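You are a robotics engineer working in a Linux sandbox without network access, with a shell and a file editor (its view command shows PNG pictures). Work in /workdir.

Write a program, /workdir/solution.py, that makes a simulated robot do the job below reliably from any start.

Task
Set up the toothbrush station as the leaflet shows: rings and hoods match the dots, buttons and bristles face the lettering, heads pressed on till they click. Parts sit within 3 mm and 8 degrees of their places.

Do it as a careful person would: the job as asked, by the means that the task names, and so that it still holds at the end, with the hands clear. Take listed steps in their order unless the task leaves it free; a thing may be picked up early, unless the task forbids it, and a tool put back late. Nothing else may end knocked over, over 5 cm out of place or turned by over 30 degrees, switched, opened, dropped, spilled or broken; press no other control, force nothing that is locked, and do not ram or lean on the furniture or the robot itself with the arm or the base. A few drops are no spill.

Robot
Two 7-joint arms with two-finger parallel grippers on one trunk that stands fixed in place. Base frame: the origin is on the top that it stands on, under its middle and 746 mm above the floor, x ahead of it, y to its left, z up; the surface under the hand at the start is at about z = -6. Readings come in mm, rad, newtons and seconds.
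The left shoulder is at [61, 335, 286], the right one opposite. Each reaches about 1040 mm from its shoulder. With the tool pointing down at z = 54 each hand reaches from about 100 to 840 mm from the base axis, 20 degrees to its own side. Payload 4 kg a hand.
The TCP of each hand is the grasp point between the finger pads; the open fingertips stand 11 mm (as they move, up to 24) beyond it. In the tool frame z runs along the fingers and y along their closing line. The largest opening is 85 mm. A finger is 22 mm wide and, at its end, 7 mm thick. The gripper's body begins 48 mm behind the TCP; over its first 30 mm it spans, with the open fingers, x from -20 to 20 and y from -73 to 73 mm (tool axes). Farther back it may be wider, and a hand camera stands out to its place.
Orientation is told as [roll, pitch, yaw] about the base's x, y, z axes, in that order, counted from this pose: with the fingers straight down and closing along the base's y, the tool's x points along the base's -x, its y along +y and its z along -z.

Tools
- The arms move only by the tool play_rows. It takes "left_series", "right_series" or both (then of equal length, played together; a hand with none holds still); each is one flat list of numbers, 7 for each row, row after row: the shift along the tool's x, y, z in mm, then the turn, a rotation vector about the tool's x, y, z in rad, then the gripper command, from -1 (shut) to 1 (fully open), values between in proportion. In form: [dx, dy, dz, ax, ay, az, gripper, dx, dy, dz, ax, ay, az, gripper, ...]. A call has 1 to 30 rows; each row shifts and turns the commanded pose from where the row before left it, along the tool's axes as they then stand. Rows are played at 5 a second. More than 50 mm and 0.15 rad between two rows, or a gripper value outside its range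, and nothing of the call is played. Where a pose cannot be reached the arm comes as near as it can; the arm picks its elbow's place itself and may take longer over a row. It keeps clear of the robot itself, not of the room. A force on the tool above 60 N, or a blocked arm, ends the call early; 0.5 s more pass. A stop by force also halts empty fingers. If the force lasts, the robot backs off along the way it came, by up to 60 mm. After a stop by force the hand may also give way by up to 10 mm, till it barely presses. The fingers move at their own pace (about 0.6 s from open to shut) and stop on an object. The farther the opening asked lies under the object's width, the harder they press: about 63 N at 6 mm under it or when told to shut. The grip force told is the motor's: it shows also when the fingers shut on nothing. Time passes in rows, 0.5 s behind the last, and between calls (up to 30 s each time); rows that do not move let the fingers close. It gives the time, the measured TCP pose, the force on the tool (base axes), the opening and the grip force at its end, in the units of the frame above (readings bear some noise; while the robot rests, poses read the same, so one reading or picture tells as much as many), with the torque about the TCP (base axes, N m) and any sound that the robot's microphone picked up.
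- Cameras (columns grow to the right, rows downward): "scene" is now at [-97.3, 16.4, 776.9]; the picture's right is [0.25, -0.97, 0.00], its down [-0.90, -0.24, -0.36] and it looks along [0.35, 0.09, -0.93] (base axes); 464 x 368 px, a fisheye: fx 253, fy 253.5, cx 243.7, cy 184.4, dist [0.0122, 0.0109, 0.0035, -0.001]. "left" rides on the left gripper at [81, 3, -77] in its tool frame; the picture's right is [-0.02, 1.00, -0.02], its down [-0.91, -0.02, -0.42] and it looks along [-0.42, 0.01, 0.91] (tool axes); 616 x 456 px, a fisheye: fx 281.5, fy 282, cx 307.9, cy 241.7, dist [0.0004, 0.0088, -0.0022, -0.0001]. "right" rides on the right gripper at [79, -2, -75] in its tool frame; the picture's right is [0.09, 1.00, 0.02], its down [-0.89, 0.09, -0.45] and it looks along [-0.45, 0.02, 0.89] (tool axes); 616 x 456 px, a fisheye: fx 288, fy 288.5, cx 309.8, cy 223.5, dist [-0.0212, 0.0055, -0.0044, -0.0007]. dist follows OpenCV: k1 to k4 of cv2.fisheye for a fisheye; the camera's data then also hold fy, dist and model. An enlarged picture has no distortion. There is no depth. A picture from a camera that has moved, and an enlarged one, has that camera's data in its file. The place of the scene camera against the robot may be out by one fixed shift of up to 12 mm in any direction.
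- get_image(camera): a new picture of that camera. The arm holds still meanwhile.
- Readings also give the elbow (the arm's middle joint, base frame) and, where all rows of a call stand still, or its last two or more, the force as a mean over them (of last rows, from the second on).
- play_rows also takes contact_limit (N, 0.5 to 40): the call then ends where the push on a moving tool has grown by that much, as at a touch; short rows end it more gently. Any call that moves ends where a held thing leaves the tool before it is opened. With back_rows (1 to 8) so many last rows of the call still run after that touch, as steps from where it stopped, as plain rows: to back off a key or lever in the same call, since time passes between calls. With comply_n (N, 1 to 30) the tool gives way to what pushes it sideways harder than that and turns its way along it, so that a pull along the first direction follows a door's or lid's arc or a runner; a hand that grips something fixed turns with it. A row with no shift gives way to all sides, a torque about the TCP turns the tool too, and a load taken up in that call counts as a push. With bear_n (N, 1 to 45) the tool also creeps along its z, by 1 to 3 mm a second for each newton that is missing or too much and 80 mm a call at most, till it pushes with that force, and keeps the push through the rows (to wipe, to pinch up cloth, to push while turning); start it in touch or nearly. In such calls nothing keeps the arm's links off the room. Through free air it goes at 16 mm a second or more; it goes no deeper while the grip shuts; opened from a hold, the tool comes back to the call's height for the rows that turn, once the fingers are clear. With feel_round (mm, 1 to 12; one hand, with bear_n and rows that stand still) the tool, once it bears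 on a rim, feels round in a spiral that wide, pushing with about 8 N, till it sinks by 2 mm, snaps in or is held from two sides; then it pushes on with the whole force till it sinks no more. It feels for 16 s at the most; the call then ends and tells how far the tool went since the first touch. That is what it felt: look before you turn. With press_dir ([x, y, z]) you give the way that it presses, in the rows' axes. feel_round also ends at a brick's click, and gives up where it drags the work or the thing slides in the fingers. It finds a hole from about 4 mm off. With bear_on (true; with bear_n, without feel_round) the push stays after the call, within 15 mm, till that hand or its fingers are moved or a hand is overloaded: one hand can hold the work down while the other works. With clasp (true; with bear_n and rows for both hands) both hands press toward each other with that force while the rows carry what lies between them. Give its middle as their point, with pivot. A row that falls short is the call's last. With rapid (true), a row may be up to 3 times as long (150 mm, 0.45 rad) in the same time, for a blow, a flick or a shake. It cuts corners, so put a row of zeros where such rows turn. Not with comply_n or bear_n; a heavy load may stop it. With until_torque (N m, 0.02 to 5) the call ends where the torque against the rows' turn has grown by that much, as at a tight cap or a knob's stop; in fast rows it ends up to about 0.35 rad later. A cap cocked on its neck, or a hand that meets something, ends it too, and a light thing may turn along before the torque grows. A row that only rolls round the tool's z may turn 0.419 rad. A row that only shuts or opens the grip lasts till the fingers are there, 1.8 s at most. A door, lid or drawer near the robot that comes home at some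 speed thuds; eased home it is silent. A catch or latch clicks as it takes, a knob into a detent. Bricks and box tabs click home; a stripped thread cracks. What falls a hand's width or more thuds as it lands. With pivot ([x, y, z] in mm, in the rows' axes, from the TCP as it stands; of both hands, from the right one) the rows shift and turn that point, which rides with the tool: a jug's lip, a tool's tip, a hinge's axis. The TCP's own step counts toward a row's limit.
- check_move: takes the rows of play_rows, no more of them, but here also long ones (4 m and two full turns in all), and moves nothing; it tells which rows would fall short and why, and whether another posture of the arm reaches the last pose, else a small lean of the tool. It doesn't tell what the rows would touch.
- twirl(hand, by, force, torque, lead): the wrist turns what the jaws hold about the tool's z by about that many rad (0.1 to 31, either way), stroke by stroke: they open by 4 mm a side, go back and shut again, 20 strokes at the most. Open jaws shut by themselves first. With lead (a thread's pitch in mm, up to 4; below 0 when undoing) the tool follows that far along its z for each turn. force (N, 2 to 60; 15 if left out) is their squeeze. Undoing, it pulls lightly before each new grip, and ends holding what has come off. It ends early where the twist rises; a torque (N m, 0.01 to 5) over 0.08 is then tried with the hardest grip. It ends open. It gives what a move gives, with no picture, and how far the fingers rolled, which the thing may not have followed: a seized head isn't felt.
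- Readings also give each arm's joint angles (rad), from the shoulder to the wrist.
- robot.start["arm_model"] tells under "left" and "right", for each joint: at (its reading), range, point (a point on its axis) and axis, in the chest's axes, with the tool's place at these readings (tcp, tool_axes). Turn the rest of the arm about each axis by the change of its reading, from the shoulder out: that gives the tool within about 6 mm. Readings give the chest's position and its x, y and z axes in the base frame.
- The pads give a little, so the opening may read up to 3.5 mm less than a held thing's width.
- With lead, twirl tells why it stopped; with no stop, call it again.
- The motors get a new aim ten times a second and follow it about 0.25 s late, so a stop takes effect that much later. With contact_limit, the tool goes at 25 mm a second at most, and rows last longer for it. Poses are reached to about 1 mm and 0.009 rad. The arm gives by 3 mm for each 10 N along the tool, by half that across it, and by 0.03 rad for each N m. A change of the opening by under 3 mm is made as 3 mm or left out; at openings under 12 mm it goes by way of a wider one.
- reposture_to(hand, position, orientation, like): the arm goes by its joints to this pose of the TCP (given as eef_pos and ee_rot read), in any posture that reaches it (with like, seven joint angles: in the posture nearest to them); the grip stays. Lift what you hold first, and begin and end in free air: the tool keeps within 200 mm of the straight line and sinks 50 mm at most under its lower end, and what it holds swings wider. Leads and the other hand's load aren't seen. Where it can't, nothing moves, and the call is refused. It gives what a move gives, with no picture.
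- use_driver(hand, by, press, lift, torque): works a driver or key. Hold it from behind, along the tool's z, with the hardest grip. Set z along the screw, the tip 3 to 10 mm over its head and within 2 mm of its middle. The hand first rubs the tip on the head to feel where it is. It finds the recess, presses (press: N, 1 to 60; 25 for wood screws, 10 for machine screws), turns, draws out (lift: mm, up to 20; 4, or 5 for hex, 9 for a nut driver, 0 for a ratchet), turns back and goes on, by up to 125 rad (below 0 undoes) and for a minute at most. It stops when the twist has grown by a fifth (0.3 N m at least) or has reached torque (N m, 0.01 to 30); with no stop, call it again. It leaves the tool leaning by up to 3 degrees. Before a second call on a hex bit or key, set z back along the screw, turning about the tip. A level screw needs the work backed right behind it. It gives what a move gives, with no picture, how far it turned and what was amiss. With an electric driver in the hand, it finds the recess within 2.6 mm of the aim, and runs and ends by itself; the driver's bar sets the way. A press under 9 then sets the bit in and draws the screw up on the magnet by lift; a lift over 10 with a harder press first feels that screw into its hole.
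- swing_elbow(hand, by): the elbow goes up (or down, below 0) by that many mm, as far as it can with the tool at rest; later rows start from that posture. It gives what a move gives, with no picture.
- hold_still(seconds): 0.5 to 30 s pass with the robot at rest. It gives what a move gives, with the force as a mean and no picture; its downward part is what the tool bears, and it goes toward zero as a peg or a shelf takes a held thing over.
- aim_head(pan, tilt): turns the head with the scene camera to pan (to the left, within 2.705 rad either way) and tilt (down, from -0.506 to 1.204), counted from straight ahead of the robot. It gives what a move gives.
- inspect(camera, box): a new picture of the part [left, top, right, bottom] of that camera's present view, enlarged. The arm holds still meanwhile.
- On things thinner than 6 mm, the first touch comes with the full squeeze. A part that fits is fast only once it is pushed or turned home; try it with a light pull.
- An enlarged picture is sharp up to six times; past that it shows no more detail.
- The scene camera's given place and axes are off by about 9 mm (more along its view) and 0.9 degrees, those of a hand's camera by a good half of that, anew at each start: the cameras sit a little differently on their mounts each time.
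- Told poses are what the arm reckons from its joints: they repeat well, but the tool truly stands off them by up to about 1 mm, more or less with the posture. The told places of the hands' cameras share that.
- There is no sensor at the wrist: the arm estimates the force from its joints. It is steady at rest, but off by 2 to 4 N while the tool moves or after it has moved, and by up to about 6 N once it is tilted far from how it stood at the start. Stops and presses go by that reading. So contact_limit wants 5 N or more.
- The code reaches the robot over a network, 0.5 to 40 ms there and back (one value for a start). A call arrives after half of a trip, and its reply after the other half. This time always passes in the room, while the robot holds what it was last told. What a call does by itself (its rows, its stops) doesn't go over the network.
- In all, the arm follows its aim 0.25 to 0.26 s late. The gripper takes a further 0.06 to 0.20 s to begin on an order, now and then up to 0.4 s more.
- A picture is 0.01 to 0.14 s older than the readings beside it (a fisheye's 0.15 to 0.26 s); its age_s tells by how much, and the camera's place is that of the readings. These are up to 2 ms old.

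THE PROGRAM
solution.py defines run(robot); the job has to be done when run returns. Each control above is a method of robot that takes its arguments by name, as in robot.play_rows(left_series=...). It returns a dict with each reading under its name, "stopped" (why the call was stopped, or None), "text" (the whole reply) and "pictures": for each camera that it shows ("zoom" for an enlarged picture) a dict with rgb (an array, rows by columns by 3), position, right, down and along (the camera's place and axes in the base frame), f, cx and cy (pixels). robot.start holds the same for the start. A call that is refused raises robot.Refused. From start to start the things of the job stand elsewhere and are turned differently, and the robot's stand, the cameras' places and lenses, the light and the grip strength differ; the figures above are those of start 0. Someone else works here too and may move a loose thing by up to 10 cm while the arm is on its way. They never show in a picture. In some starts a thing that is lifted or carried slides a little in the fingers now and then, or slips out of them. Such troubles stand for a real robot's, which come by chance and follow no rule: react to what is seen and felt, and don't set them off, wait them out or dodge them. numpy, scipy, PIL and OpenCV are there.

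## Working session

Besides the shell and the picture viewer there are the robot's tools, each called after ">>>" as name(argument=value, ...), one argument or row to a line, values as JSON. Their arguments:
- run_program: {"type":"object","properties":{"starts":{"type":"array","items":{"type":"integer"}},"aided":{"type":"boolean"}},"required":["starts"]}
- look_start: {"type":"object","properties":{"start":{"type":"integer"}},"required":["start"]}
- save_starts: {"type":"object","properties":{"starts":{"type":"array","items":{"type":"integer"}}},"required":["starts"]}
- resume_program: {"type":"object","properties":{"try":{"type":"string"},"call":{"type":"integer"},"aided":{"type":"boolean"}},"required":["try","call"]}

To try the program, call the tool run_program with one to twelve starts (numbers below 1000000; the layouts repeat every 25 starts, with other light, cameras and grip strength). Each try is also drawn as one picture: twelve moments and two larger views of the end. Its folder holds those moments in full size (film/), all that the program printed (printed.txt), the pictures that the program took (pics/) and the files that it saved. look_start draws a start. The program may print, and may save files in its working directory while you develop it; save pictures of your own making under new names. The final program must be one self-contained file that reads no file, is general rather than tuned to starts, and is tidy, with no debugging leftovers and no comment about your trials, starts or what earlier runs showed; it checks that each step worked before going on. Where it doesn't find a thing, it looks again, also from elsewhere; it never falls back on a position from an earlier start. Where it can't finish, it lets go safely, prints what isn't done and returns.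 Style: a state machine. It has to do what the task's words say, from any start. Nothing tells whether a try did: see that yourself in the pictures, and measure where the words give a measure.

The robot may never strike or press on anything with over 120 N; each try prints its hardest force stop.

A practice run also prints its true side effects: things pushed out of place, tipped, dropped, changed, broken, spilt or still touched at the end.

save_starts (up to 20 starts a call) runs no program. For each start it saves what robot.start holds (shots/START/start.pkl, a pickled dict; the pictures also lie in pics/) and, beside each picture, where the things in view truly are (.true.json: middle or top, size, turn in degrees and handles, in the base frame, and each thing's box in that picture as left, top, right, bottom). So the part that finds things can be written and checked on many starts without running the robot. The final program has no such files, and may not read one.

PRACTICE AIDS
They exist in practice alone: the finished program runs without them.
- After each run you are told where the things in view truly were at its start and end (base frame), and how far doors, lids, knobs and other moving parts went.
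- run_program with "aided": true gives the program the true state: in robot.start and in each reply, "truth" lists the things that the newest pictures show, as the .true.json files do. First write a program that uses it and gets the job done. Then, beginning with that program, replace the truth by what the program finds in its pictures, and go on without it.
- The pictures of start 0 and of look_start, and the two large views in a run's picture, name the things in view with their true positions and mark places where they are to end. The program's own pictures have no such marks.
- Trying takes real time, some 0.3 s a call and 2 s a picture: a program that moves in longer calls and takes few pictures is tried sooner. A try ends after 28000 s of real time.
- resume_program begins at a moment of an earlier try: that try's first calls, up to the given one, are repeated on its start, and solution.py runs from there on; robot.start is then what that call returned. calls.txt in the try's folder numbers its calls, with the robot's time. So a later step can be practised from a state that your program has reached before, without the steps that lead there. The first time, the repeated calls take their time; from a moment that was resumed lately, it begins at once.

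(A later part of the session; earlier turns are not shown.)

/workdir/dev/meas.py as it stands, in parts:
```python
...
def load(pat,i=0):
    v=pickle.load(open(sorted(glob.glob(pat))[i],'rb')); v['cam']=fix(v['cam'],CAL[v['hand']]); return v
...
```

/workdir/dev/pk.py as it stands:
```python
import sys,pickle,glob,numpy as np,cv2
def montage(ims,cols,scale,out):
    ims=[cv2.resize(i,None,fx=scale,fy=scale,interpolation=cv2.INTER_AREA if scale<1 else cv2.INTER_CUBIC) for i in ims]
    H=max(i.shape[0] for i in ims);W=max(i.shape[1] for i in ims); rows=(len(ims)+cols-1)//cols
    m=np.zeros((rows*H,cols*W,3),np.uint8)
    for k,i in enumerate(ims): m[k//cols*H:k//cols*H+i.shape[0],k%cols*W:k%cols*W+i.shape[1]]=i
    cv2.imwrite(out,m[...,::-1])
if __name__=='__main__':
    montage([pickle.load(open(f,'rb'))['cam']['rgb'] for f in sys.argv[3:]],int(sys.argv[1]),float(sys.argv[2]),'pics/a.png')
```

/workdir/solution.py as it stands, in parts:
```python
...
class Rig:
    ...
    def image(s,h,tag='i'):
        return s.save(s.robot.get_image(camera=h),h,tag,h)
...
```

View /workdir/pics/b.png

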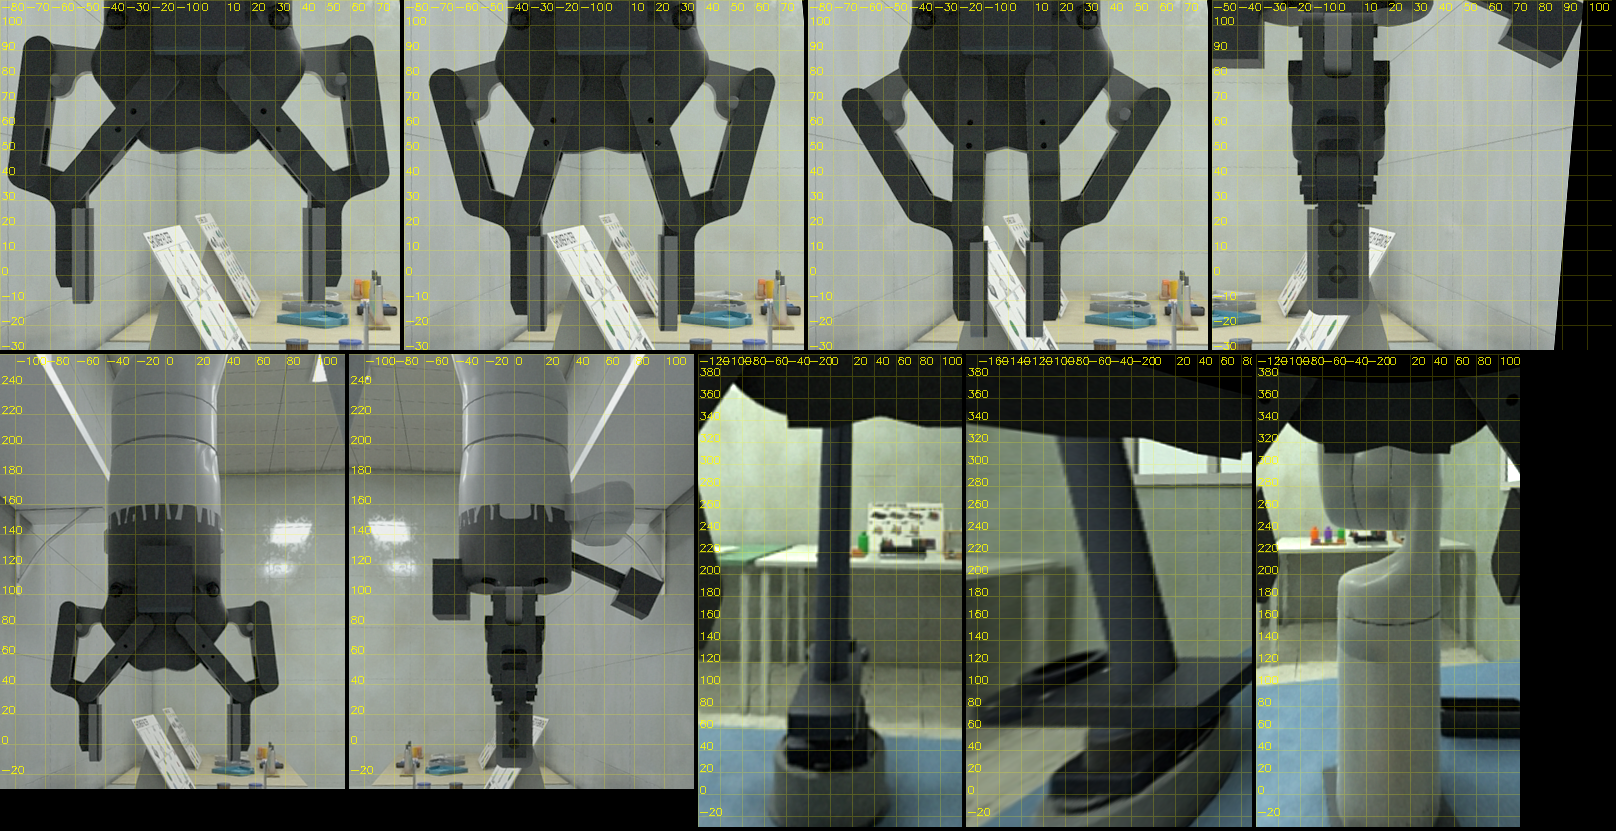

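View /workdir/pics/a.png

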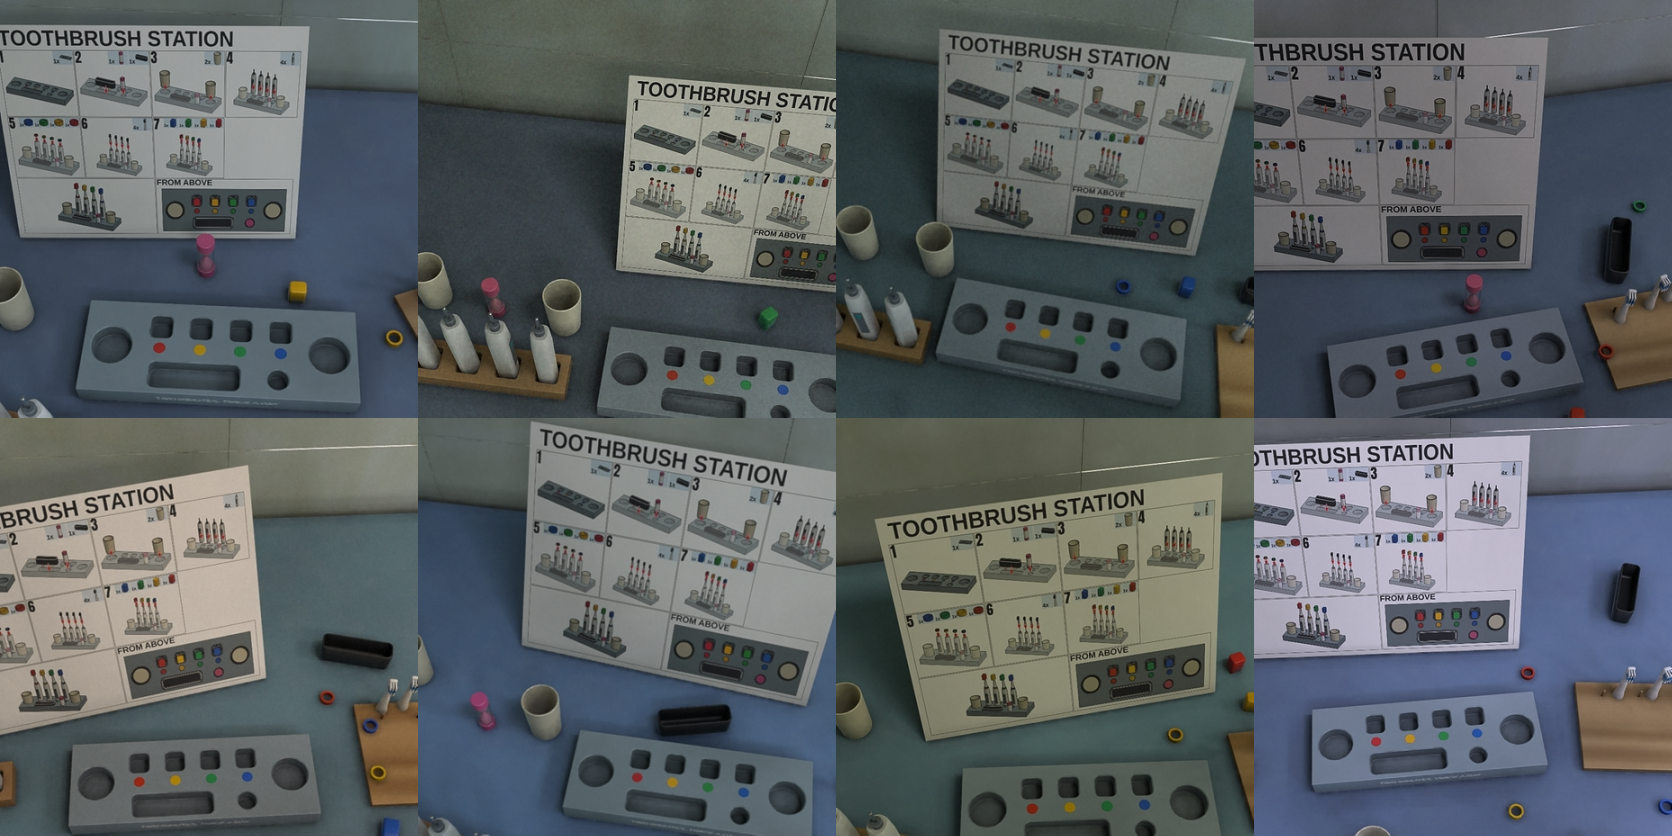

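```bash
mkdir -p /workdir/src && cd /workdir
cat > src/a_geometry.py <<'EOF'
"""Sets up the toothbrush station: timer and tray, beakers, handles, rings, heads, hoods.

Lengths are in mm, angles in rad, poses are 4x4 matrices in the base frame. A part's own frame
has its origin in the middle of its foot, z up and its front (button, bristles) toward -y.
"""
import itertools

import cv2
import numpy as np
from scipy.optimize import least_squares
from scipy.spatial import ConvexHull
from scipy.spatial.transform import Rotation

# ---------------------------------------------------------------- geometry

X, Y, Z = np.eye(3)


def turn(vector):
    """The pose that turns by a rotation vector."""
    pose = np.eye(4)
    pose[:3, :3] = cv2.Rodrigues(np.array(vector, float))[0]
    return pose


def shift(vector):
    pose = np.eye(4)
    pose[:3, 3] = vector
    return pose


def standing(position, yaw=0.0):
    return shift(position) @ turn(Z * yaw)


def inverse(pose):
    back = np.eye(4)
    back[:3, :3] = pose[:3, :3].T
    back[:3, 3] = -pose[:3, 3] @ pose[:3, :3]
    return back


def apply(pose, points):
    return np.asarray(points, float) @ pose[:3, :3].T + pose[:3, 3]


def rotvec(pose):
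    return Rotation.from_matrix(pose[:3, :3]).as_rotvec()


def heading(vector):
    return float(np.arctan2(vector[1], vector[0]))


def yaw_of(pose):
    return heading(pose[:, 0])


def lean_of(pose):
    return float(np.arccos(np.clip(pose[2, 2], -1, 1)))


def wrap(angle, period=2 * np.pi):
    return (angle + period / 2) % period - period / 2


def norm(vectors):
    return np.linalg.norm(vectors, axis=-1)


def unit(vectors):
    return vectors / np.maximum(norm(vectors), 1e-9)[..., None]


def outline(z, half_x, half_y=None, corner=None, at=(0.0, 0.0), steps=7):
    """Points round a level rounded rectangle; round a circle if only half_x is given."""
    if half_y is None:
        half_y = corner = half_x
    points = []
    for quarter, (sx, sy) in enumerate(((1, 1), (-1, 1), (-1, -1), (1, -1))):
        for angle in (quarter + np.linspace(0, 1, steps + 1)) * np.pi / 2:
            points.append((at[0] + sx * (half_x - corner) + corner * np.cos(angle),
                           at[1] + sy * (half_y - corner) + corner * np.sin(angle), z))
    points = np.array(points)
    return points[norm(points - np.roll(points, 1, 0)) > 1e-6]


def corners(xs, ys, zs):
    return np.array(list(itertools.product(xs, ys, zs)), float)


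def grid(xs, ys, z):
    """Points of a level plane, indexed [y, x]."""
    gx, gy = np.meshgrid(xs, ys)
    return np.stack([gx, gy, np.full(gx.shape, float(z))], -1)


def peaks(score, radius, floor, most):
    """Indices of the highest local maxima of a map, the best first."""
    score = score.astype(np.float32)
    size = 2 * radius + 1
    top = (score >= cv2.dilate(score, np.ones((size, size), np.uint8))) & (score > floor)
    found = []
    for index in np.argwhere(top)[np.argsort(-score[top])]:
        if all(np.abs(index - other).max() > radius for other in found):
            found.append(index)
            if len(found) == most:
                break
    return [tuple(index) for index in found]
EOF
cat > src/c_view.py <<'EOF'
# ---------------------------------------------------------------- pictures


def sample(image, pixels):
    """Interpolates an image at pixels[..., (column, row)]; zero outside of it."""
    flat = np.asarray(pixels, np.float32).reshape(-1, 2)
    count = len(flat)
    padded = np.zeros((count // 1024 + 1, 1024, 2), np.float32)
    padded.reshape(-1, 2)[:count] = np.clip(flat, -9, 9999)
    values = cv2.remap(image, padded, None, cv2.INTER_LINEAR)
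    return values.reshape(-1, *image.shape[2:])[:count].reshape(np.shape(pixels)[:-1] + image.shape[2:])


def tone_of(rgb):
    """Logarithmic colour: redness and blueness against green, and brightness."""
    level = np.log(np.asarray(rgb, np.float32) + 6)
    return np.stack([level[..., 0] - level[..., 1], level[..., 2] - level[..., 1], level.mean(-1)], -1)


class Camera:
    """What is known of one camera: its lens, the error of its told pose, its colour cast."""

    def __init__(self, name, picture):
        self.name = name
        self.focal = np.array([picture["f"], picture["fy"]])
        self.centre = np.array([picture["cx"], picture["cy"]])
        self.distortion = np.array(picture["dist"])
        self.size = np.array(picture["rgb"].shape[1::-1])
        self.correction = np.eye(4)
        self.white = np.zeros(3, np.float32)

    def box(self, points):
        """The square of the fisheye picture round points that are given in the camera's frame."""
        radial = np.maximum(norm(points[:, :2]), 1e-9)
        angle = np.minimum(np.arctan2(radial, points[:, 2]), 1.0)
        bent = angle * (1 + (angle[:, None] ** np.array([2, 4, 6, 8])) @ self.distortion)
        pixels = points[:, :2] * (bent / radial)[:, None] * self.focal + self.centre
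        half = np.clip(np.ptp(pixels, axis=0).max() / 2, 30, self.size[1] / 2 - 20)
        middle = np.clip((pixels.min(0) + pixels.max(0)) / 2, half, self.size - half)
        return [float(v) for v in (*(middle - half), *(middle + half))]


def told_pose(picture):
    pose = shift(picture["position"])
    axes = np.array([picture["right"], picture["down"], picture["along"]]).T
    pose[:3, :3] = Rotation.from_matrix(axes).as_matrix()
    return pose


class View:
    """An enlarged (pinhole) picture. screens are the solids of the robot that stand in it."""

    def __init__(self, camera, picture, screens=()):
        self.camera = camera
        self.told = told_pose(picture)
        self.focal = picture["f"]
        self.centre = np.array([picture["cx"], picture["cy"]])
        self.rgb = cv2.GaussianBlur(picture["rgb"].astype(np.float32), (0, 0), 0.8)
        self.size = np.array(self.rgb.shape[1::-1])
        self.screens = list(screens)

    @property
    def pose(self):
        return self.told @ self.camera.correction

    @property
    def eye(self):
        return self.pose[:3, 3]

    def tone(self):
        return tone_of(self.rgb) - self.camera.white

    def project(self, points):
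        local = apply(inverse(self.pose), points)
        return local[..., :2] * (self.focal / np.maximum(local[..., 2:], 1.0)) + self.centre

    def ground(self, pixels, z):
        """The points at height z that show at these pixels."""
        slopes = (np.asarray(pixels, float) - self.centre) / self.focal
        rays = np.concatenate([slopes, np.ones_like(slopes[..., :1])], -1) @ self.pose[:3, :3].T
        return self.eye + rays * ((z - self.eye[2]) / np.minimum(rays[..., 2:], -0.02))

    def contains(self, pixels, margin=2):
        return ((pixels >= margin) & (pixels < self.size - 1 - margin)).all(-1)

    def pixels_per_mm(self, point):
        return self.focal / max(apply(inverse(self.pose), point)[2], 1.0)
EOF
cat > src/d_station.py <<'EOF'
# ---------------------------------------------------------------- the station and the cameras' errors

STATION_HALF = (170.0, 62.0)
STATION_TOP = 34.0
COLUMNS = (-75.0, -25.0, 25.0, 75.0)
SOCKET_Y = 28.0
DOTS = np.array([(x, -2.0, STATION_TOP + 0.4) for x in COLUMNS])
DOT_RADIUS = 7.5
DOT_TONES = {"red": (1.2, -0.1), "yellow": (0.3, -1.3), "green": (-0.8, -0.6), "blue": (-0.4, 0.5)}


class Station:
    def __init__(self, pose, scale):
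        self.pose = pose
        self.scale = scale

    def point(self, nominal):
        return apply(self.pose, np.asarray(nominal, float) * self.scale)


def find_station(view, z):
    """Looks for the row of four coloured dots at about height z. Returns (Station, clearness) or None."""
    step = 2.0
    plane = grid(np.arange(0, 640, step), np.arange(-500, 500, step), z)
    pixels = view.project(plane)
    tone = sample(tone_of(view.rgb), pixels)
    chroma = np.ascontiguousarray(tone[..., :2])
    spot = norm(cv2.GaussianBlur(chroma, (0, 0), 3 / step) - cv2.GaussianBlur(chroma, (0, 0), 8 / step))
    spot *= view.contains(pixels, 8)
    found = peaks(spot, 6, 0.12, 60)
    if len(found) < 4:
        return None
    spots = np.array([plane[index] for index in found])
    best = None
    for first, last in itertools.permutations(spots, 2):
        scale = norm(last - first) / (COLUMNS[-1] - COLUMNS[0])
        if not 0.8 < scale < 1.2:
            continue
        gaps = norm(np.linspace(first, last, 4)[:, None] - spots)
        if gaps.min(1).max() > 4:
            continue
        pose = standing((first + last) / 2, heading(last - first)) @ shift(-DOTS.mean(0) * scale)
        station = Station(pose, scale)

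        def brightness(xs):
            points = station.point([(x, SOCKET_Y, STATION_TOP) for x in xs])
            return tone_of(sample(view.rgb, view.project(points)))[:, 2].mean()

        clearness = brightness((-50, 0, 50)) - brightness(COLUMNS)
        if best is None or clearness > best[1]:
            best = station, clearness
    return best


def read_dot(view, station, index, reach):
    """Where one dot shows within reach of its expected place: (pixel, tone against the top) or None."""
    step = 0.4
    span = np.arange(-(reach + DOT_RADIUS + 2), reach + DOT_RADIUS + 2, step)
    plane = station.point(grid(span, span, 0) + DOTS[index])
    pixels = view.project(plane)
    if not view.contains(pixels).all():
        return None
    rgb = sample(view.rgb, pixels)
    chroma = tone_of(rgb)[..., :2]
    chroma = chroma - np.median(chroma, (0, 1))
    vivid = cv2.GaussianBlur(norm(chroma), (0, 0), 1.5)
    middle = np.unravel_index(cv2.GaussianBlur(vivid, (0, 0), 4 / step).argmax(), vivid.shape)
    labels = cv2.connectedComponents((vivid > vivid[middle] / 2).astype(np.uint8))[1]
    blob = (labels == labels[middle]).astype(np.uint8)
    brush = cv2.getStructuringElement(cv2.MORPH_ELLIPSE, (11, 11))
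    core, wide = cv2.erode(blob, brush) > 0, cv2.dilate(blob, brush)
    around = cv2.dilate(wide, np.ones((5, 5), np.uint8)) > wide
    if vivid[middle] < 0.25 or not core.any() or not around.any():
        return None
    dot, top = np.median(rgb[core], 0), np.median(rgb[around], 0)
    across = dot - top * (dot @ top) / (top @ top)
    share = np.where(core, 1.0, np.clip((rgb @ across / (dot @ across) - 0.2) / 0.6, 0, 1) * wide)
    centre = (plane * share[..., None]).sum((0, 1)) / share.sum()
    disc = norm(plane - centre) < DOT_RADIUS * station.scale
    if np.abs(share - disc).sum() > 0.2 * disc.sum():
        return None
    return view.project(centre), (tone_of(dot) - tone_of(top))[:2]


def read_dots(views, station, reach):
    """All dots that show clearly, as (view, index, pixel, tone)."""
    seen = ((view, index, read_dot(view, station, index, reach)) for view in views for index in range(4))
    return [(view, index, *dot) for view, index, dot in seen if dot]


def calibrate(sightings, station):
    """Fits the station's pose and size and the cameras' errors to dots seen from many sides.

    Returns the mean misfit in mm."""
    cameras = list({view.camera.name: view.camera for view, *_ in sightings}.values())
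    spread = np.array([5.0, 5.0, 7.0, 0.012, 0.012, 0.012])

    def misfit(x):
        station.pose, station.scale = standing(x[:3], x[3]), x[4]
        for camera, error in zip(cameras, x[5:].reshape(-1, 6) * spread):
            camera.correction = shift(error[:3]) @ turn(error[3:])
        dots = station.point(DOTS)
        gaps = [(view.project(dots[index]) - pixel) / view.pixels_per_mm(dots[index])
                for view, index, pixel, _ in sightings]
        return np.concatenate(gaps + [0.15 * x[5:]])

    first = np.r_[station.pose[:3, 3], yaw_of(station.pose), station.scale, np.zeros(6 * len(cameras))]
    rough = least_squares(misfit, first, x_scale="jac").x
    best = least_squares(misfit, rough, x_scale="jac", loss="soft_l1", f_scale=0.3).x
    return float(norm(misfit(best)[:2 * len(sightings)].reshape(-1, 2)).mean())


def dot_colours(sightings):
    """The colours' names in the order of the station's columns."""
    tones = [np.median([tone for _, at, _, tone in sightings if at == index], 0) for index in range(4)]
    return max(itertools.permutations(DOT_TONES),
               key=lambda names: sum(unit(tone) @ unit(np.array(DOT_TONES[name])) for tone, name in zip(tones, names)))
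EOF
cat > dev/lib.py <<'EOF'
import glob,pickle,sys,time
sys.path.insert(0,'/workdir/dev')
for _f in sorted(glob.glob('/workdir/src/*.py')): exec(compile(open(_f).read(),_f,'exec'))
from pk import montage
np.set_printoptions(precision=2,suppress=True,linewidth=200)
def raw(run):
    return [pickle.load(open(f,'rb')) for f in sorted(glob.glob(f'/workdir/runs/{run}/v*.pkl'))]
def survey(i):
    V=raw(f'007_start{i}')[:36]; cams={}
    for v in V:
        if 'dist' in v['cam']: cams.setdefault(v['hand'],Camera(v['hand'],v['cam']))
    views=[]
    for v in V:
        if 'dist' not in v['cam']:
            w=View(cams[v['hand']],v['cam']); w.tag=v['tag']; w.read=v['read']; views.append(w)
    truth={}
    for v in V:
        for t in v['truth']: truth[(t['name'],tuple(np.round(np.array(t['centre'])/6)))]=t
    T=[]
    for t in truth.values():
        if not any(u['name']==t['name'] and norm(np.array(u['centre'])-t['centre'])<4 for u in T): T.append(t)
    return cams,views,T
EOF
cat > dev/t1.py <<'EOF'
from lib import *
for i in range(10):
    cams,views,T=survey(i); t=time.time()
    f=[find_station(v,28) for v in views if v.tag.startswith('cal')]
    st=max([a for a in f if a],key=lambda a:a[1])[0]
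    cal=[v for v in views if v.tag[:3] in('cal','sz')]
    S=read_dots(cal,st,14); e=calibrate(S,st); n=len(S)
    S=read_dots(cal,st,3); e=calibrate(S,st)
    print(i,np.array([a[1] if a else -9 for a in f]),n,len(S),round(e,3),st.pose[:3,3],round(np.degrees(yaw_of(st.pose)),1),round(st.scale,4),[ (round(t['size'][2]/st.scale,1)) for t in T if 'handle' in t['name']][0],min(t['foot_top_z'][0] for t in T),dot_colours(S)[0],round(time.time()-t,1))
    S2=read_dots([v for v in views if v.tag[:3]=='sur'],st,3)
    print('   ',np.array([norm(v.ground(p,st.point(DOTS[k])[2])-st.point(DOTS[k])) for v,k,p,_ in S2 if k==1]),[c.correction[:3,3] for c in cams.values()])
    pickle.dump((st.pose,st.scale,{k:c.correction for k,c in cams.items()}),open(f'dev/cal{i}.pkl','wb'))
EOF
python3 dev/t1.py
```

```text
0 [0.75 0.89 0.73 0.88 0.87 1.66 0.76 0.86] 39 37 0.19 [294.69  -9.66  -7.01] -93.1 1.0359 160.3 -6.0 red 0.8
    [3.21 1.72 1.43 1.09 0.91 2.84] [array([ 2.31, -0.42,  4.  ]), array([ 5.59, -2.95, -3.59]), array([-0.16,  0.45, -1.34])]
1 [1.17 0.81 1.1  1.62 1.41 1.32 1.17 0.72] 22 30 0.101 [ 276.6  -156.47   -2.65] -98.7 1.019 159.0 -2.0 red 0.5
    [3.56 5.58 1.63 2.62] [array([ 1.1 , -0.08, -0.19]), array([-0.71, -7.63,  3.45]), array([ 2.11, -1.49,  5.9 ])]
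2 [0.83 0.71 0.81 1.51 1.04 1.42 1.01 0.92] 34 32 0.139 [268.4  -84.84  -9.79] -101.5 0.9536 163.6 -10.0 red 0.6
    [1.14 0.59 4.15 3.36 0.54 3.1 ] [array([ 2.11,  3.25, -0.78]), array([-2.8 ,  1.21,  5.54]), array([-2.7 , -0.8 ,  0.68])]
3 [0.84 0.84 0.9  1.17 0.95 1.42 0.87 0.91] 32 32 0.161 [269.92 -57.93  -1.96] -99.3 0.918 163.4 -2.0 red 0.6
    [2.27 1.76 1.76 0.72 2.32] [array([0., 0., 0.]), array([0.42, 0.95, 0.17]), array([0.74, 2.46, 1.09])]
4 [0.69 0.73 0.64 0.97 0.82 1.64 0.68 0.7 ] 32 32 0.201 [309.66 -30.72  -5.57] -79.6 0.9674 159.2 -5.0 red 0.6
    [7.08 3.39 2.58 3.44 1.23] [array([0., 0., 0.]), array([ 1.77, -1.14,  0.28]), array([ 3.01,  1.87, -0.78])]
5 [0.73 0.88 0.86 0.68 0.77 1.6  0.75 0.75] 30 30 0.217 [284.64  20.97  -5.91] -85.9 0.9567 158.9 -5.0 red 0.6
    [4.17] [array([0., 0., 0.]), array([-5.13, -3.41, -0.92]), array([-3.14,  2.74, -5.65])]
6 [0.84 0.7  0.78 1.31 0.93 1.56 0.92 0.85] 19 32 0.275 [279.42 -68.38   0.09] -98.5 0.9347 163.7 0.0 red 0.5
    [6.36 3.22 5.91 3.67] [array([0., 0., 0.]), array([-7.95,  6.65, -3.36]), array([-4.92,  3.4 , 11.2 ])]
7 [0.72 0.8  0.74 1.05 0.95 1.74 0.63 0.62] 37 35 0.332 [244.42 -47.84  -7.  ] -88.9 0.9698 161.9 -7.0 red 0.7
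    [7.66 4.17 3.26] [array([ 0.52, -2.23,  7.51]), array([10.7 ,  1.  ,  5.46]), array([0.72, 1.29, 3.52])]
8 [0.7  0.88 0.67 0.78 0.85 1.61 0.68 0.73] 37 33 0.292 [308.91 -17.64  -4.45] -84.7 0.8933 169.0 -5.0 red 0.7
    [6.79 6.8 ] [array([ 2.12,  1.02, -0.47]), array([-4.29,  5.82, 24.29]), array([3.32, 9.8 , 7.55])]
9 [0.7  0.88 0.72 0.74 0.74 1.66 0.73 0.85] 39 32 0.258 [304.66   4.7   -9.33] -85.8 1.0165 159.4 -9.0 red 0.7
    [9.93 4.57 4.72 2.31] [array([ 1.76,  1.86, -4.37]), array([-6.03,  2.95,  3.32]), array([  3.99,  -0.89, -12.95])]
```

```bash
cd /workdir && sed -i "s/cal=\[v for v in views if v.tag\[:3\] in('cal','sz')\]/cal=views/" dev/t1.py && python3 dev/t1.py
```

```text
0 [0.75 0.89 0.73 0.88 0.87 1.66 0.76 0.86] 63 61 0.227 [294.7   -9.92  -6.37] -93.2 1.0294 161.3 -6.0 red 0.9
    [0.07 0.26 0.07 0.15 0.42 0.06] [array([ 2.32, -0.3 ,  8.82]), array([ 5.87, -3.18, -2.21]), array([ 0.52, -1.58,  1.14])]
1 [1.17 0.81 1.1  1.62 1.41 1.32 1.17 0.72] 32 37 2.286 [ 272.08 -159.2    -7.64] -101.3 1.0309 157.1 -2.0 red 0.9
    [1.36 6.22 0.75] [array([0., 0., 0.]), array([ 5.01, 13.13, -0.76]), array([25.37,  6.4 , -1.46])]
2 [0.83 0.71 0.81 1.51 1.04 1.42 1.01 0.92] 54 52 0.215 [268.2  -85.35 -10.43] -101.6 0.9689 161.0 -10.0 red 0.8
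    [0.21 0.23 0.11 0.13 0.44 0.13] [array([  1.17,   2.66, -12.06]), array([-0.44,  1.24,  0.32]), array([-3.68, -0.61, -4.61])]
3 [0.84 0.84 0.9  1.17 0.95 1.42 0.87 0.91] 51 52 0.271 [269.77 -57.99  -2.01] -99.2 0.9276 161.7 -2.0 red 0.8
    [0.07 0.13 0.6  0.27] [array([0., 0., 0.]), array([-0.31,  1.29, -3.08]), array([-1.48,  1.58, -2.92])]
4 [0.69 0.73 0.64 0.97 0.82 1.64 0.68 0.7 ] 53 55 0.254 [309.2  -30.75  -5.69] -79.3 0.954 161.4 -5.0 red 0.8
    [0.13 0.23 0.13 0.14 0.68 0.07] [array([0., 0., 0.]), array([ 2.33, -0.36,  4.54]), array([0.98, 4.02, 4.37])]
5 [0.73 0.88 0.86 0.68 0.77 1.6  0.75 0.75] 49 49 0.325 [285.21  20.06  -5.9 ] -86.5 0.9462 160.6 -5.0 red 0.8
    [0.27 0.47] [array([0., 0., 0.]), array([-2.14, -2.24,  2.83]), array([-1.69,  3.58, -1.6 ])]
6 [0.84 0.7  0.78 1.31 0.93 1.56 0.92 0.85] 24 52 0.321 [279.06 -68.68  -0.16] -99.4 0.949 161.2 0.0 red 0.7
    [0.21 0.31 0.12 0.14 0.15] [array([0., 0., 0.]), array([-5.06,  7.53, -8.87]), array([-4.1 ,  2.65,  5.82])]
7 [0.72 0.8  0.74 1.05 0.95 1.74 0.63 0.62] 56 54 0.381 [244.14 -48.21  -7.38] -88.1 0.9758 160.9 -7.0 red 1.0
    [0.93 0.38 0.24] [array([ 0.43, -2.36,  2.89]), array([9.23, 0.91, 2.91]), array([-1.11,  3.03,  1.18])]
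8 [0.7  0.88 0.67 0.78 0.85 1.61 0.68 0.73] 58 52 0.453 [310.61 -16.5   -4.5 ] -85.3 0.9369 161.2 -5.0 red 1.0
    [0.22 0.61 0.25 0.09] [array([ 2.45,  0.7 , -0.51]), array([-3.03,  4.84,  7.27]), array([ 0.62,  7.73, -8.5 ])]
9 [0.7  0.88 0.72 0.74 0.74 1.66 0.73 0.85] 61 53 0.395 [305.31   3.81  -9.16] -86.7 1.0073 160.8 -9.0 red 1.0
    [0.15 0.03 0.07 0.04] [array([ 1.51,  1.8 , -2.02]), array([-4.98,  2.76,  6.28]), array([ 5.07, -0.55, -9.16])]
```

```bash
cd /workdir && cat > dev/t1.py <<'EOF'
from lib import *
def chain(m,q,chest):
    T=np.eye(4); A=[];P=[]
    for a,p,q0,qi in zip(m['axis'],m['point'],m['at'],q):
        a=unit(np.array(a)); p=np.array(p)+chest
        A.append(T[:3,:3]@a);P.append(apply(T,p))
        T=T@shift(p)@turn(a*(qi-q0))@shift(-p)
    return np.array(A),np.array(P)
for i in range(10):
    cams,views,T=survey(i); t=time.time(); s0=pickle.load(open(f'runs/007_start{i}/start.pkl','rb'))
    f=[find_station(v,28) for v in views if v.tag.startswith('cal')]
    st=f[2][0]
    cal=[v for v in views if v.tag!='sz']
    S=read_dots(cal,st,16); e=calibrate(S,st); n=len(S)
    S=read_dots(cal,st,5); e=calibrate(S,st)
    print(i,n,len(S),round(e,3),st.pose[:3,3],round(np.degrees(yaw_of(st.pose)),1),round(st.scale,4),[ (round(t['size'][2]/st.scale,1)) for t in T if 'handle' in t['name']][0],min(t['foot_top_z'][0] for t in T))
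    pickle.dump((st.pose,st.scale,{k:c.correction for k,c in cams.items()}),open(f'dev/cal{i}.pkl','wb'))
    for h in('left','right'):
        Sh=[s for s in S if s[0].camera.name==h]; s1=Station(st.pose,st.scale); e1=calibrate(Sh,s1)
        J={id(v):chain(s0['arm_model'][h],v.read[h+'_joint angles'],np.array(s0['chest position'])) for v,*_ in Sh}
        def res(x):
            dots=apply(standing(x[:3],x[3]),DOTS*x[4]); C=shift(x[5:8])@turn(x[8:11]*1e-3); out=[]
            for v,k,px,_ in Sh:
                A,P=J[id(v)]; d=dots[k]-(np.cross(A,dots[k]-P)*x[11:,None]*1e-3).sum(0)
                v.camera.correction=C; out.append((v.project(d)-px)/v.pixels_per_mm(d))
            return np.concatenate(out+[x[11:]*0.1])
        r=least_squares(res,np.r_[st.pose[:3,3],yaw_of(st.pose),st.scale,np.zeros(13)])
        print('   ',h,round(e1,3),s1.pose[:3,3]-st.pose[:3,3],round(s1.scale,4),'joint',round(norm(r.fun[:-7].reshape(-1,2)).mean(),3),r.x[11:],r.x[:3]-st.pose[:3,3])
EOF
python3 dev/t1.py
```

```text
0 56 56 0.236 [294.7   -9.92  -6.37] -93.2 1.0294 161.3 -6.0
    left 0.158 [ 0.06 -0.01 -0.13] 1.0304 joint 0.103 [-0.01 -0.34 -2.14  0.23 -0.97  0.22 -0.03] [-1.26 -0.58  0.17]
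    right 0.25 [-0.12  0.02  0.14] 1.0283 joint 0.156 [-0.01 -0.61  0.18 -0.37  1.08  0.12  0.15] [ 0.62 -0.05 -0.11]
1 37 43 0.166 [ 277.22 -154.93   -2.27] -98.4 1.0046 161.3 -2.0
    left 0.116 [-0.25 -0.01  0.19] 1.0028 joint 0.084 [ 0.01 -0.58 -0.39  1.23  0.58 -1.28 -0.  ] [-0.2   0.02 -0.43]
    right 0.152 [ 0.07 -0.01 -0.24] 1.0058 joint 0.054 [-0.    0.74  0.06 -0.48 -0.49  0.92  0.01] [-0.32 -0.03  0.33]
2 52 52 0.215 [268.2  -85.35 -10.43] -101.6 0.9689 161.0 -10.0
    left 0.187 [ 0.05 -0.18  0.37] 0.9702 joint 0.114 [-0.   -1.48 -2.45  0.51 -1.11 -0.49  0.02] [-1.5  -1.15  0.55]
    right 0.189 [-0.05  0.08 -0.17] 0.9688 joint 0.087 [-0.   -1.07 -0.34 -1.36  0.16  0.79 -0.03] [0.33 0.64 0.03]
3 51 52 0.271 [269.77 -57.99  -2.01] -99.2 0.9276 161.7 -2.0
    left 0.149 [ 0.08  0.11 -0.47] 0.9269 joint 0.093 [ 0.01  0.03 -0.14  2.53 -0.13 -2.13  0.03] [-0.18  0.55 -1.49]
    right 0.335 [-0.06 -0.06  0.4 ] 0.9283 joint 0.096 [-0.02 -2.24 -3.9  -1.31 -0.24  0.4  -0.02] [-0.71  1.7   0.07]
4 54 55 0.254 [309.2  -30.75  -5.69] -79.3 0.954 161.4 -5.0
    left 0.152 [0.16 0.02 0.26] 0.9547 joint 0.106 [-0.01 -0.96 -1.74  0.12 -0.12  0.11  0.02] [-0.51 -0.48  0.34]
    right 0.255 [-0.28 -0.08 -0.17] 0.953 joint 0.141 [ 0.02 -1.47 -2.72 -0.68 -0.67 -0.33 -0.03] [-0.89  1.59 -0.67]
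5 48 49 0.325 [285.21  20.06  -5.9 ] -86.5 0.9462 160.6 -5.0
    left 0.399 [0.07 0.05 0.24] 0.945 joint 0.116 [ 0.01 -1.28 -1.57 -1.39  1.49  0.55  0.1 ] [ 0.64 -0.43 -0.28]
    right 0.206 [-0.11  0.   -0.22] 0.9473 joint 0.164 [ 0.02 -1.1  -0.85  1.84  0.18 -1.99  0.08] [-0.42  0.13 -1.36]
6 49 52 0.321 [279.06 -68.68  -0.16] -99.4 0.949 161.2 0.0
    left 0.183 [ 0.46  0.17 -0.83] 0.9494 joint 0.135 [-0.   -0.14  0.19 -2.35 -0.77  1.86  0.06] [ 0.41 -0.52  0.52]
    right 0.186 [-0.33 -0.06  0.56] 0.9478 joint 0.1 [ 0.01 -0.7  -0.95  0.78 -0.14 -1.78 -0.03] [-0.31  0.6  -0.55]
7 51 51 0.403 [244.14 -48.21  -7.38] -88.1 0.9758 160.9 -7.0
    left 0.245 [-0.31  0.26  0.42] 0.9742 joint 0.139 [-0.   -0.06 -0.26  1.2   0.03 -2.77 -0.01] [ 0.02 -0.29 -1.4 ]
    right 0.184 [ 0.38 -0.55 -0.98] 0.9757 joint 0.131 [ 0.   -1.71 -1.26  0.79 -0.56 -0.79  0.05] [-0.14 -0.02 -1.15]
8 41 52 0.528 [310.63 -16.54  -4.57] -85.4 0.9365 161.2 -5.0
    left 0.346 [-0.13  0.49 -0.51] 0.9368 joint 0.209 [-0.04 -2.34 -4.75  0.89 -0.21 -1.21  0.07] [-1.62 -1.15 -1.5 ]
    right 0.369 [ 0.37 -0.62 -0.68] 0.9331 joint 0.225 [ 0.01 -2.13  3.97  1.38 -1.78 -0.76 -0.04] [ 0.93 -1.28 -0.1 ]
9 41 54 0.395 [305.31   3.83  -9.12] -86.6 1.0072 160.8 -9.0
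    left 0.168 [ 0.31 -0.05  0.3 ] 1.0085 joint 0.119 [ 0.01  0.24 -0.2   1.3   0.57 -1.77 -0.  ] [ 0.6   0.04 -1.06]
    right 0.329 [-0.63  0.1   0.16] 1.0053 joint 0.189 [ 0.05 -2.86 -2.12  1.89  0.34 -2.19  0.04] [-1.1   1.12 -1.02]
```

```bash
cd /workdir && cat > src/b_shapes.py <<'EOF'
# ---------------------------------------------------------------- the parts' shapes


class Solid:
    """A convex body of one paint."""

    def __init__(self, paint, *points, planes=None):
        self.paint = paint
        self.points = np.vstack(points)
        self.planes = np.unique(ConvexHull(self.points).equations.round(5), axis=0) if planes is None else planes

    def moved(self, pose):
        return Solid(self.paint, apply(pose, self.points), planes=self.planes @ inverse(pose))

    def scaled(self, scale):
        return Solid(self.paint, self.points * scale, planes=self.planes * [1, 1, 1, scale])

    def hides(self, points, eye, margin=0.0):
        """Which points are out of the eye's sight behind this body, grown by margin."""
        height = points @ self.planes[:, :3].T + self.planes[:, 3] - margin
        rise = (eye - points) @ self.planes[:, :3].T
        rise[np.abs(rise) < 1e-9] = 1e-9
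        crossing = -height / rise
        enter = np.where(rise < 0, crossing, 0.0).max(-1)
        leave = np.where(rise > 0, crossing, 1.0).min(-1)
        return np.maximum(enter, 0.0) < np.minimum(leave, 1.0)


class Shape:
    """Solids, and marks: closed curves on the surface, each with the direction that it faces."""

    def __init__(self, solids, marks=()):
        self.solids = solids
        self.marks = marks
        self.points = np.vstack([solid.points for solid in solids])
        self.middle = (self.points.min(0) + self.points.max(0)) / 2
        self.height = self.points[:, 2].max()

    def scaled(self, scale):
        return Shape([solid.scaled(scale) for solid in self.solids],
                     [(curve * scale, facing) for curve, facing in self.marks])


def lathe(paint, *profile):
    """A round solid through (z, radius) sections."""
    return Solid(paint, *(outline(z, radius) for z, radius in profile))


def loft(paint, *sections, at=(0.0, 0.0)):
    """A solid through (z, half x, half y, corner radius) sections."""
    return Solid(paint, *(outline(*section, at=at, steps=4) for section in sections))


SHAPES = {
    "timer": Shape([lathe("main", (0, 11), (1, 12), (13, 12), (13.7, 11.3)),
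                    lathe("main", (58.3, 11.3), (59, 12), (71, 12), (72, 11)),
                    lathe("sand", (13.7, 8), (24, 8), (36, 1)), lathe("sand", (36, 1), (48, 8), (58.3, 8))]),
    "tray": Shape([loft("main", (0, 53.5, 14.5, 6.5), (1.5, 55, 16, 8), (34, 55, 16, 8))]),
    "beaker": Shape([lathe("main", (0, 21.7), (2, 23.4), (78, 27))], [(outline(78, 25.2), Z)]),
    "handle": Shape([loft("main", (0, 11, 12.5, 6), (2, 13, 14.5, 8), (102, 13, 14.5, 8), (126, 11.5, 12.8, 7.5),
                          (128, 10.6, 11.7, 7)),
                     lathe("collar", (128, 7), (135.7, 7), (137, 5.7)),
                     lathe("steel", (137, 2), (160, 2), (161, 1))]),
    "ring": Shape([lathe("main", (0, 10.7), (8.2, 10.7), (8.8, 10.1))], [(outline(8.8, 7.5), Z)]),
    "head": Shape([lathe("main", (0, 8.5), (4, 8.5), (14, 6.4)), lathe("main", (14, 6.4), (31, 5.4), (52, 3.3), (55, 3.3)),
                   loft("main", (55, 5, 2.8, 1), (56, 5.8, 3.5, 1.5), (76.3, 5.8, 3.5, 1.5), (77.3, 5, 2.8, 1)),
                   Solid("tufts", corners((-5.3, 5.3), (-12, -3), (56.5, 76)))]),
    "hood": Shape([loft("main", (0, 9.6, 11.2, 3.5), (27, 9.6, 11.2, 3.5), (29, 8.2, 9.8, 2.5))]),
}
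EOF
cat > dev/t2.py <<'EOF'
from lib import *
def setup(i):
    cams,views,T=survey(i); pose,s,cor=pickle.load(open(f'/workdir/dev/cal{i}.pkl','rb'))
    for k,c in cams.items(): c.correction=cor[k]
    return cams,views,T,Station(pose,s)
def tpose(t): return standing([t['centre'][0],t['centre'][1],t['foot_top_z'][0]],np.radians(t['yaw']))
if __name__=='__main__':
  plots=[]; ortho=[]
  for i in range(10):
    cams,views,T,st=setup(i)
    for h in('left','right'):
        D={}
        vs=[v for v in views if v.camera.name==h]
        top=st.point([(x,y,34) for x in(-160,-100,-50,0,50,100,160) for y in(54,)]+[(x,-2,34) for x in(-50,0,50)]+[(x,-50,34) for x in(-150,-110,110,150)])
        w=np.median(np.vstack([tone_of(sample(v.rgb,v.project(top)))[v.contains(v.project(top))] for v in vs]),0)
        for v in vs:
            if v.tag[:3]!='sur': continue
            tone=tone_of(v.rgb)-w
            for t in T:
                kind=t['name'].split()[-1]
                if t['tilt']: continue
                P=tpose(t); m=np.zeros(tone.shape[:2],np.uint8); sh=SHAPES[kind].scaled(st.scale)
                u=v.project(apply(P,sh.points))
                if not v.contains(u).all() or u[:,1].max()>450: continue
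                if kind=='ring': px=sample(tone,v.project(apply(P,outline(8,9.1)*st.scale)))
                else:
                    for so in sh.solids:
                        if so.paint=='main': cv2.fillConvexPoly(m,cv2.convexHull(v.project(apply(P,so.points)).astype(np.int32)),1)
                    px=tone[cv2.erode(m,np.ones((4,4)))>0][::5]
                D.setdefault(t['name'].split()[0] if kind in('ring','hood') else kind,[]).append(px)
            D.setdefault('all',[]).append(tone[:450:9,::9].reshape(-1,3))
        if h=='left': im=np.full((420,380,3),30,np.uint8); im2=im[:200].copy()
        col=dict(all=(70,70,70),red=(255,0,0),yellow=(255,255,0),green=(0,255,0),blue=(60,60,255),timer=(255,100,200),tray=(0,200,200),beaker=(255,150,50),handle=(255,255,255),head=(200,200,255))
        for k in col:
            if k in D:
                a=np.vstack(D[k]); 
                im[np.clip(130-a[:,1]*110,0,419).astype(int),np.clip(150+a[:,0]*110,0,379).astype(int)]=col[k]
                if k in('all','tray','beaker','handle','head'): im2[np.clip(50-a[:,2]*55,0,199).astype(int),np.clip(150+(a[:,0]-a[:,1])*250,0,379).astype(int)]=col[k]
        print(i,h,w,{k:np.median(np.vstack(D[k]),0).round(2).tolist() for k in('all','handle','beaker','tray') if k in D}.__repr__().replace('0000','')[:0],*[f"{k} {np.median(np.vstack(D[k]),0)}" for k in('all','handle','beaker','tray') if k in D])
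    plots.append(np.vstack([im,im2]))
  montage(plots,5,1.0,'/workdir/pics/a.png')
EOF
python3 dev/t2.py
```

```text
0 left [-0.09  0.04  4.63]  all [ 0.02 -0.04 -0.32] handle [ 0.08 -0.05  0.31] beaker [ 0.12 -0.19 -0.44]
0 right [-0.1   0.06  4.34]  all [ 0.    0.01 -0.02] beaker [ 0.13 -0.17 -0.07] tray [ 0.07 -0.02 -1.28]
1 left [-0.18  0.06  4.74]  all [-0.   -0.08 -0.27] handle [ 0.05 -0.06 -0.01] beaker [ 0.09 -0.21 -0.5 ]
1 right [-0.11  0.02  4.79]  all [-0.   -0.04 -0.12] handle [ 0.05 -0.06 -0.17] beaker [ 0.09 -0.17 -0.16] tray [ 0.01  0.   -1.36]
2 left [-0.13  0.03  4.81]  all [ 0.03 -0.06 -0.29] handle [ 0.06 -0.05 -0.09] beaker [ 0.11 -0.22 -0.47]
2 right [-0.15  0.04  4.52]  all [-0.06 -0.01 -0.02] beaker [ 0.11 -0.18 -0.1 ] tray [ 0.07  0.   -1.11]
3 left [-0.13  0.04  4.46]  all [ 0.02 -0.07 -0.15] handle [ 0.07 -0.05  0.14] beaker [ 0.11 -0.25 -0.8 ]
3 right [-0.1   0.04  4.59]  all [-0.    0.01  0.06] beaker [ 0.1  -0.16 -0.17] tray [ 0.05 -0.01 -1.25]
4 left [-0.06  0.08  4.65]  all [-0.   -0.05 -0.37] handle [ 0.05 -0.06 -0.15] beaker [ 0.1  -0.21 -0.37]
4 right [-0.04  0.08  4.47]  all [ 0.01 -0.01 -0.03] handle [ 0.06 -0.05  0.18] tray [ 0.03 -0.03 -1.29]
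5 left [-0.06  0.01  4.69]  all [ 0.03 -0.07 -0.13] beaker [ 0.11 -0.21 -0.43] tray [ 0.04 -0.01 -1.25]
5 right [-0.16  0.06  4.84]  all [-0.    0.01 -0.  ] tray [ 0.03 -0.02 -1.6 ]
6 left [-0.1   0.04  4.7 ]  all [ 0.01 -0.   -0.23] handle [ 0.07 -0.04  0.01] beaker [ 0.14 -0.19 -0.53] tray [ 0.09 -0.01 -1.65]
6 right [-0.13  0.04  4.61]  all [-0.01  0.09  0.08] beaker [ 0.14 -0.16 -0.15] tray [ 0.07  0.   -1.68]
7 left [-0.12 -0.05  4.62]  all [ 0.04 -0.07 -0.28] beaker [ 0.13 -0.23 -0.49]
7 right [-0.13 -0.04  4.68]  all [ 0.06 -0.08 -0.01] beaker [ 0.11 -0.2  -0.31] tray [ 0.08 -0.02 -1.43]
8 left [-0.05  0.14  4.82]  all [-0.01  0.04 -0.22] handle [ 0.07 -0.05 -0.22] beaker [ 0.13 -0.22 -0.62]
8 right [-0.06  0.17  4.87]  all [ 0.06 -0.03 -0.06] handle [ 0.09 -0.05 -0.2 ] beaker [ 0.13 -0.17 -0.27] tray [ 0.03 -0.01 -1.5 ]
9 left [-0.03 -0.05  4.65]  all [ 0.03 -0.05 -0.31] handle [ 0.06 -0.07 -0.34] beaker [ 0.14 -0.17 -0.33] tray [ 0.02  0.01 -1.74]
9 right [-0.11 -0.02  4.58]  all [ 0.06 -0.04 -0.16] beaker [ 0.13 -0.15 -0.16] tray [ 0.04 -0.01 -1.53]
```

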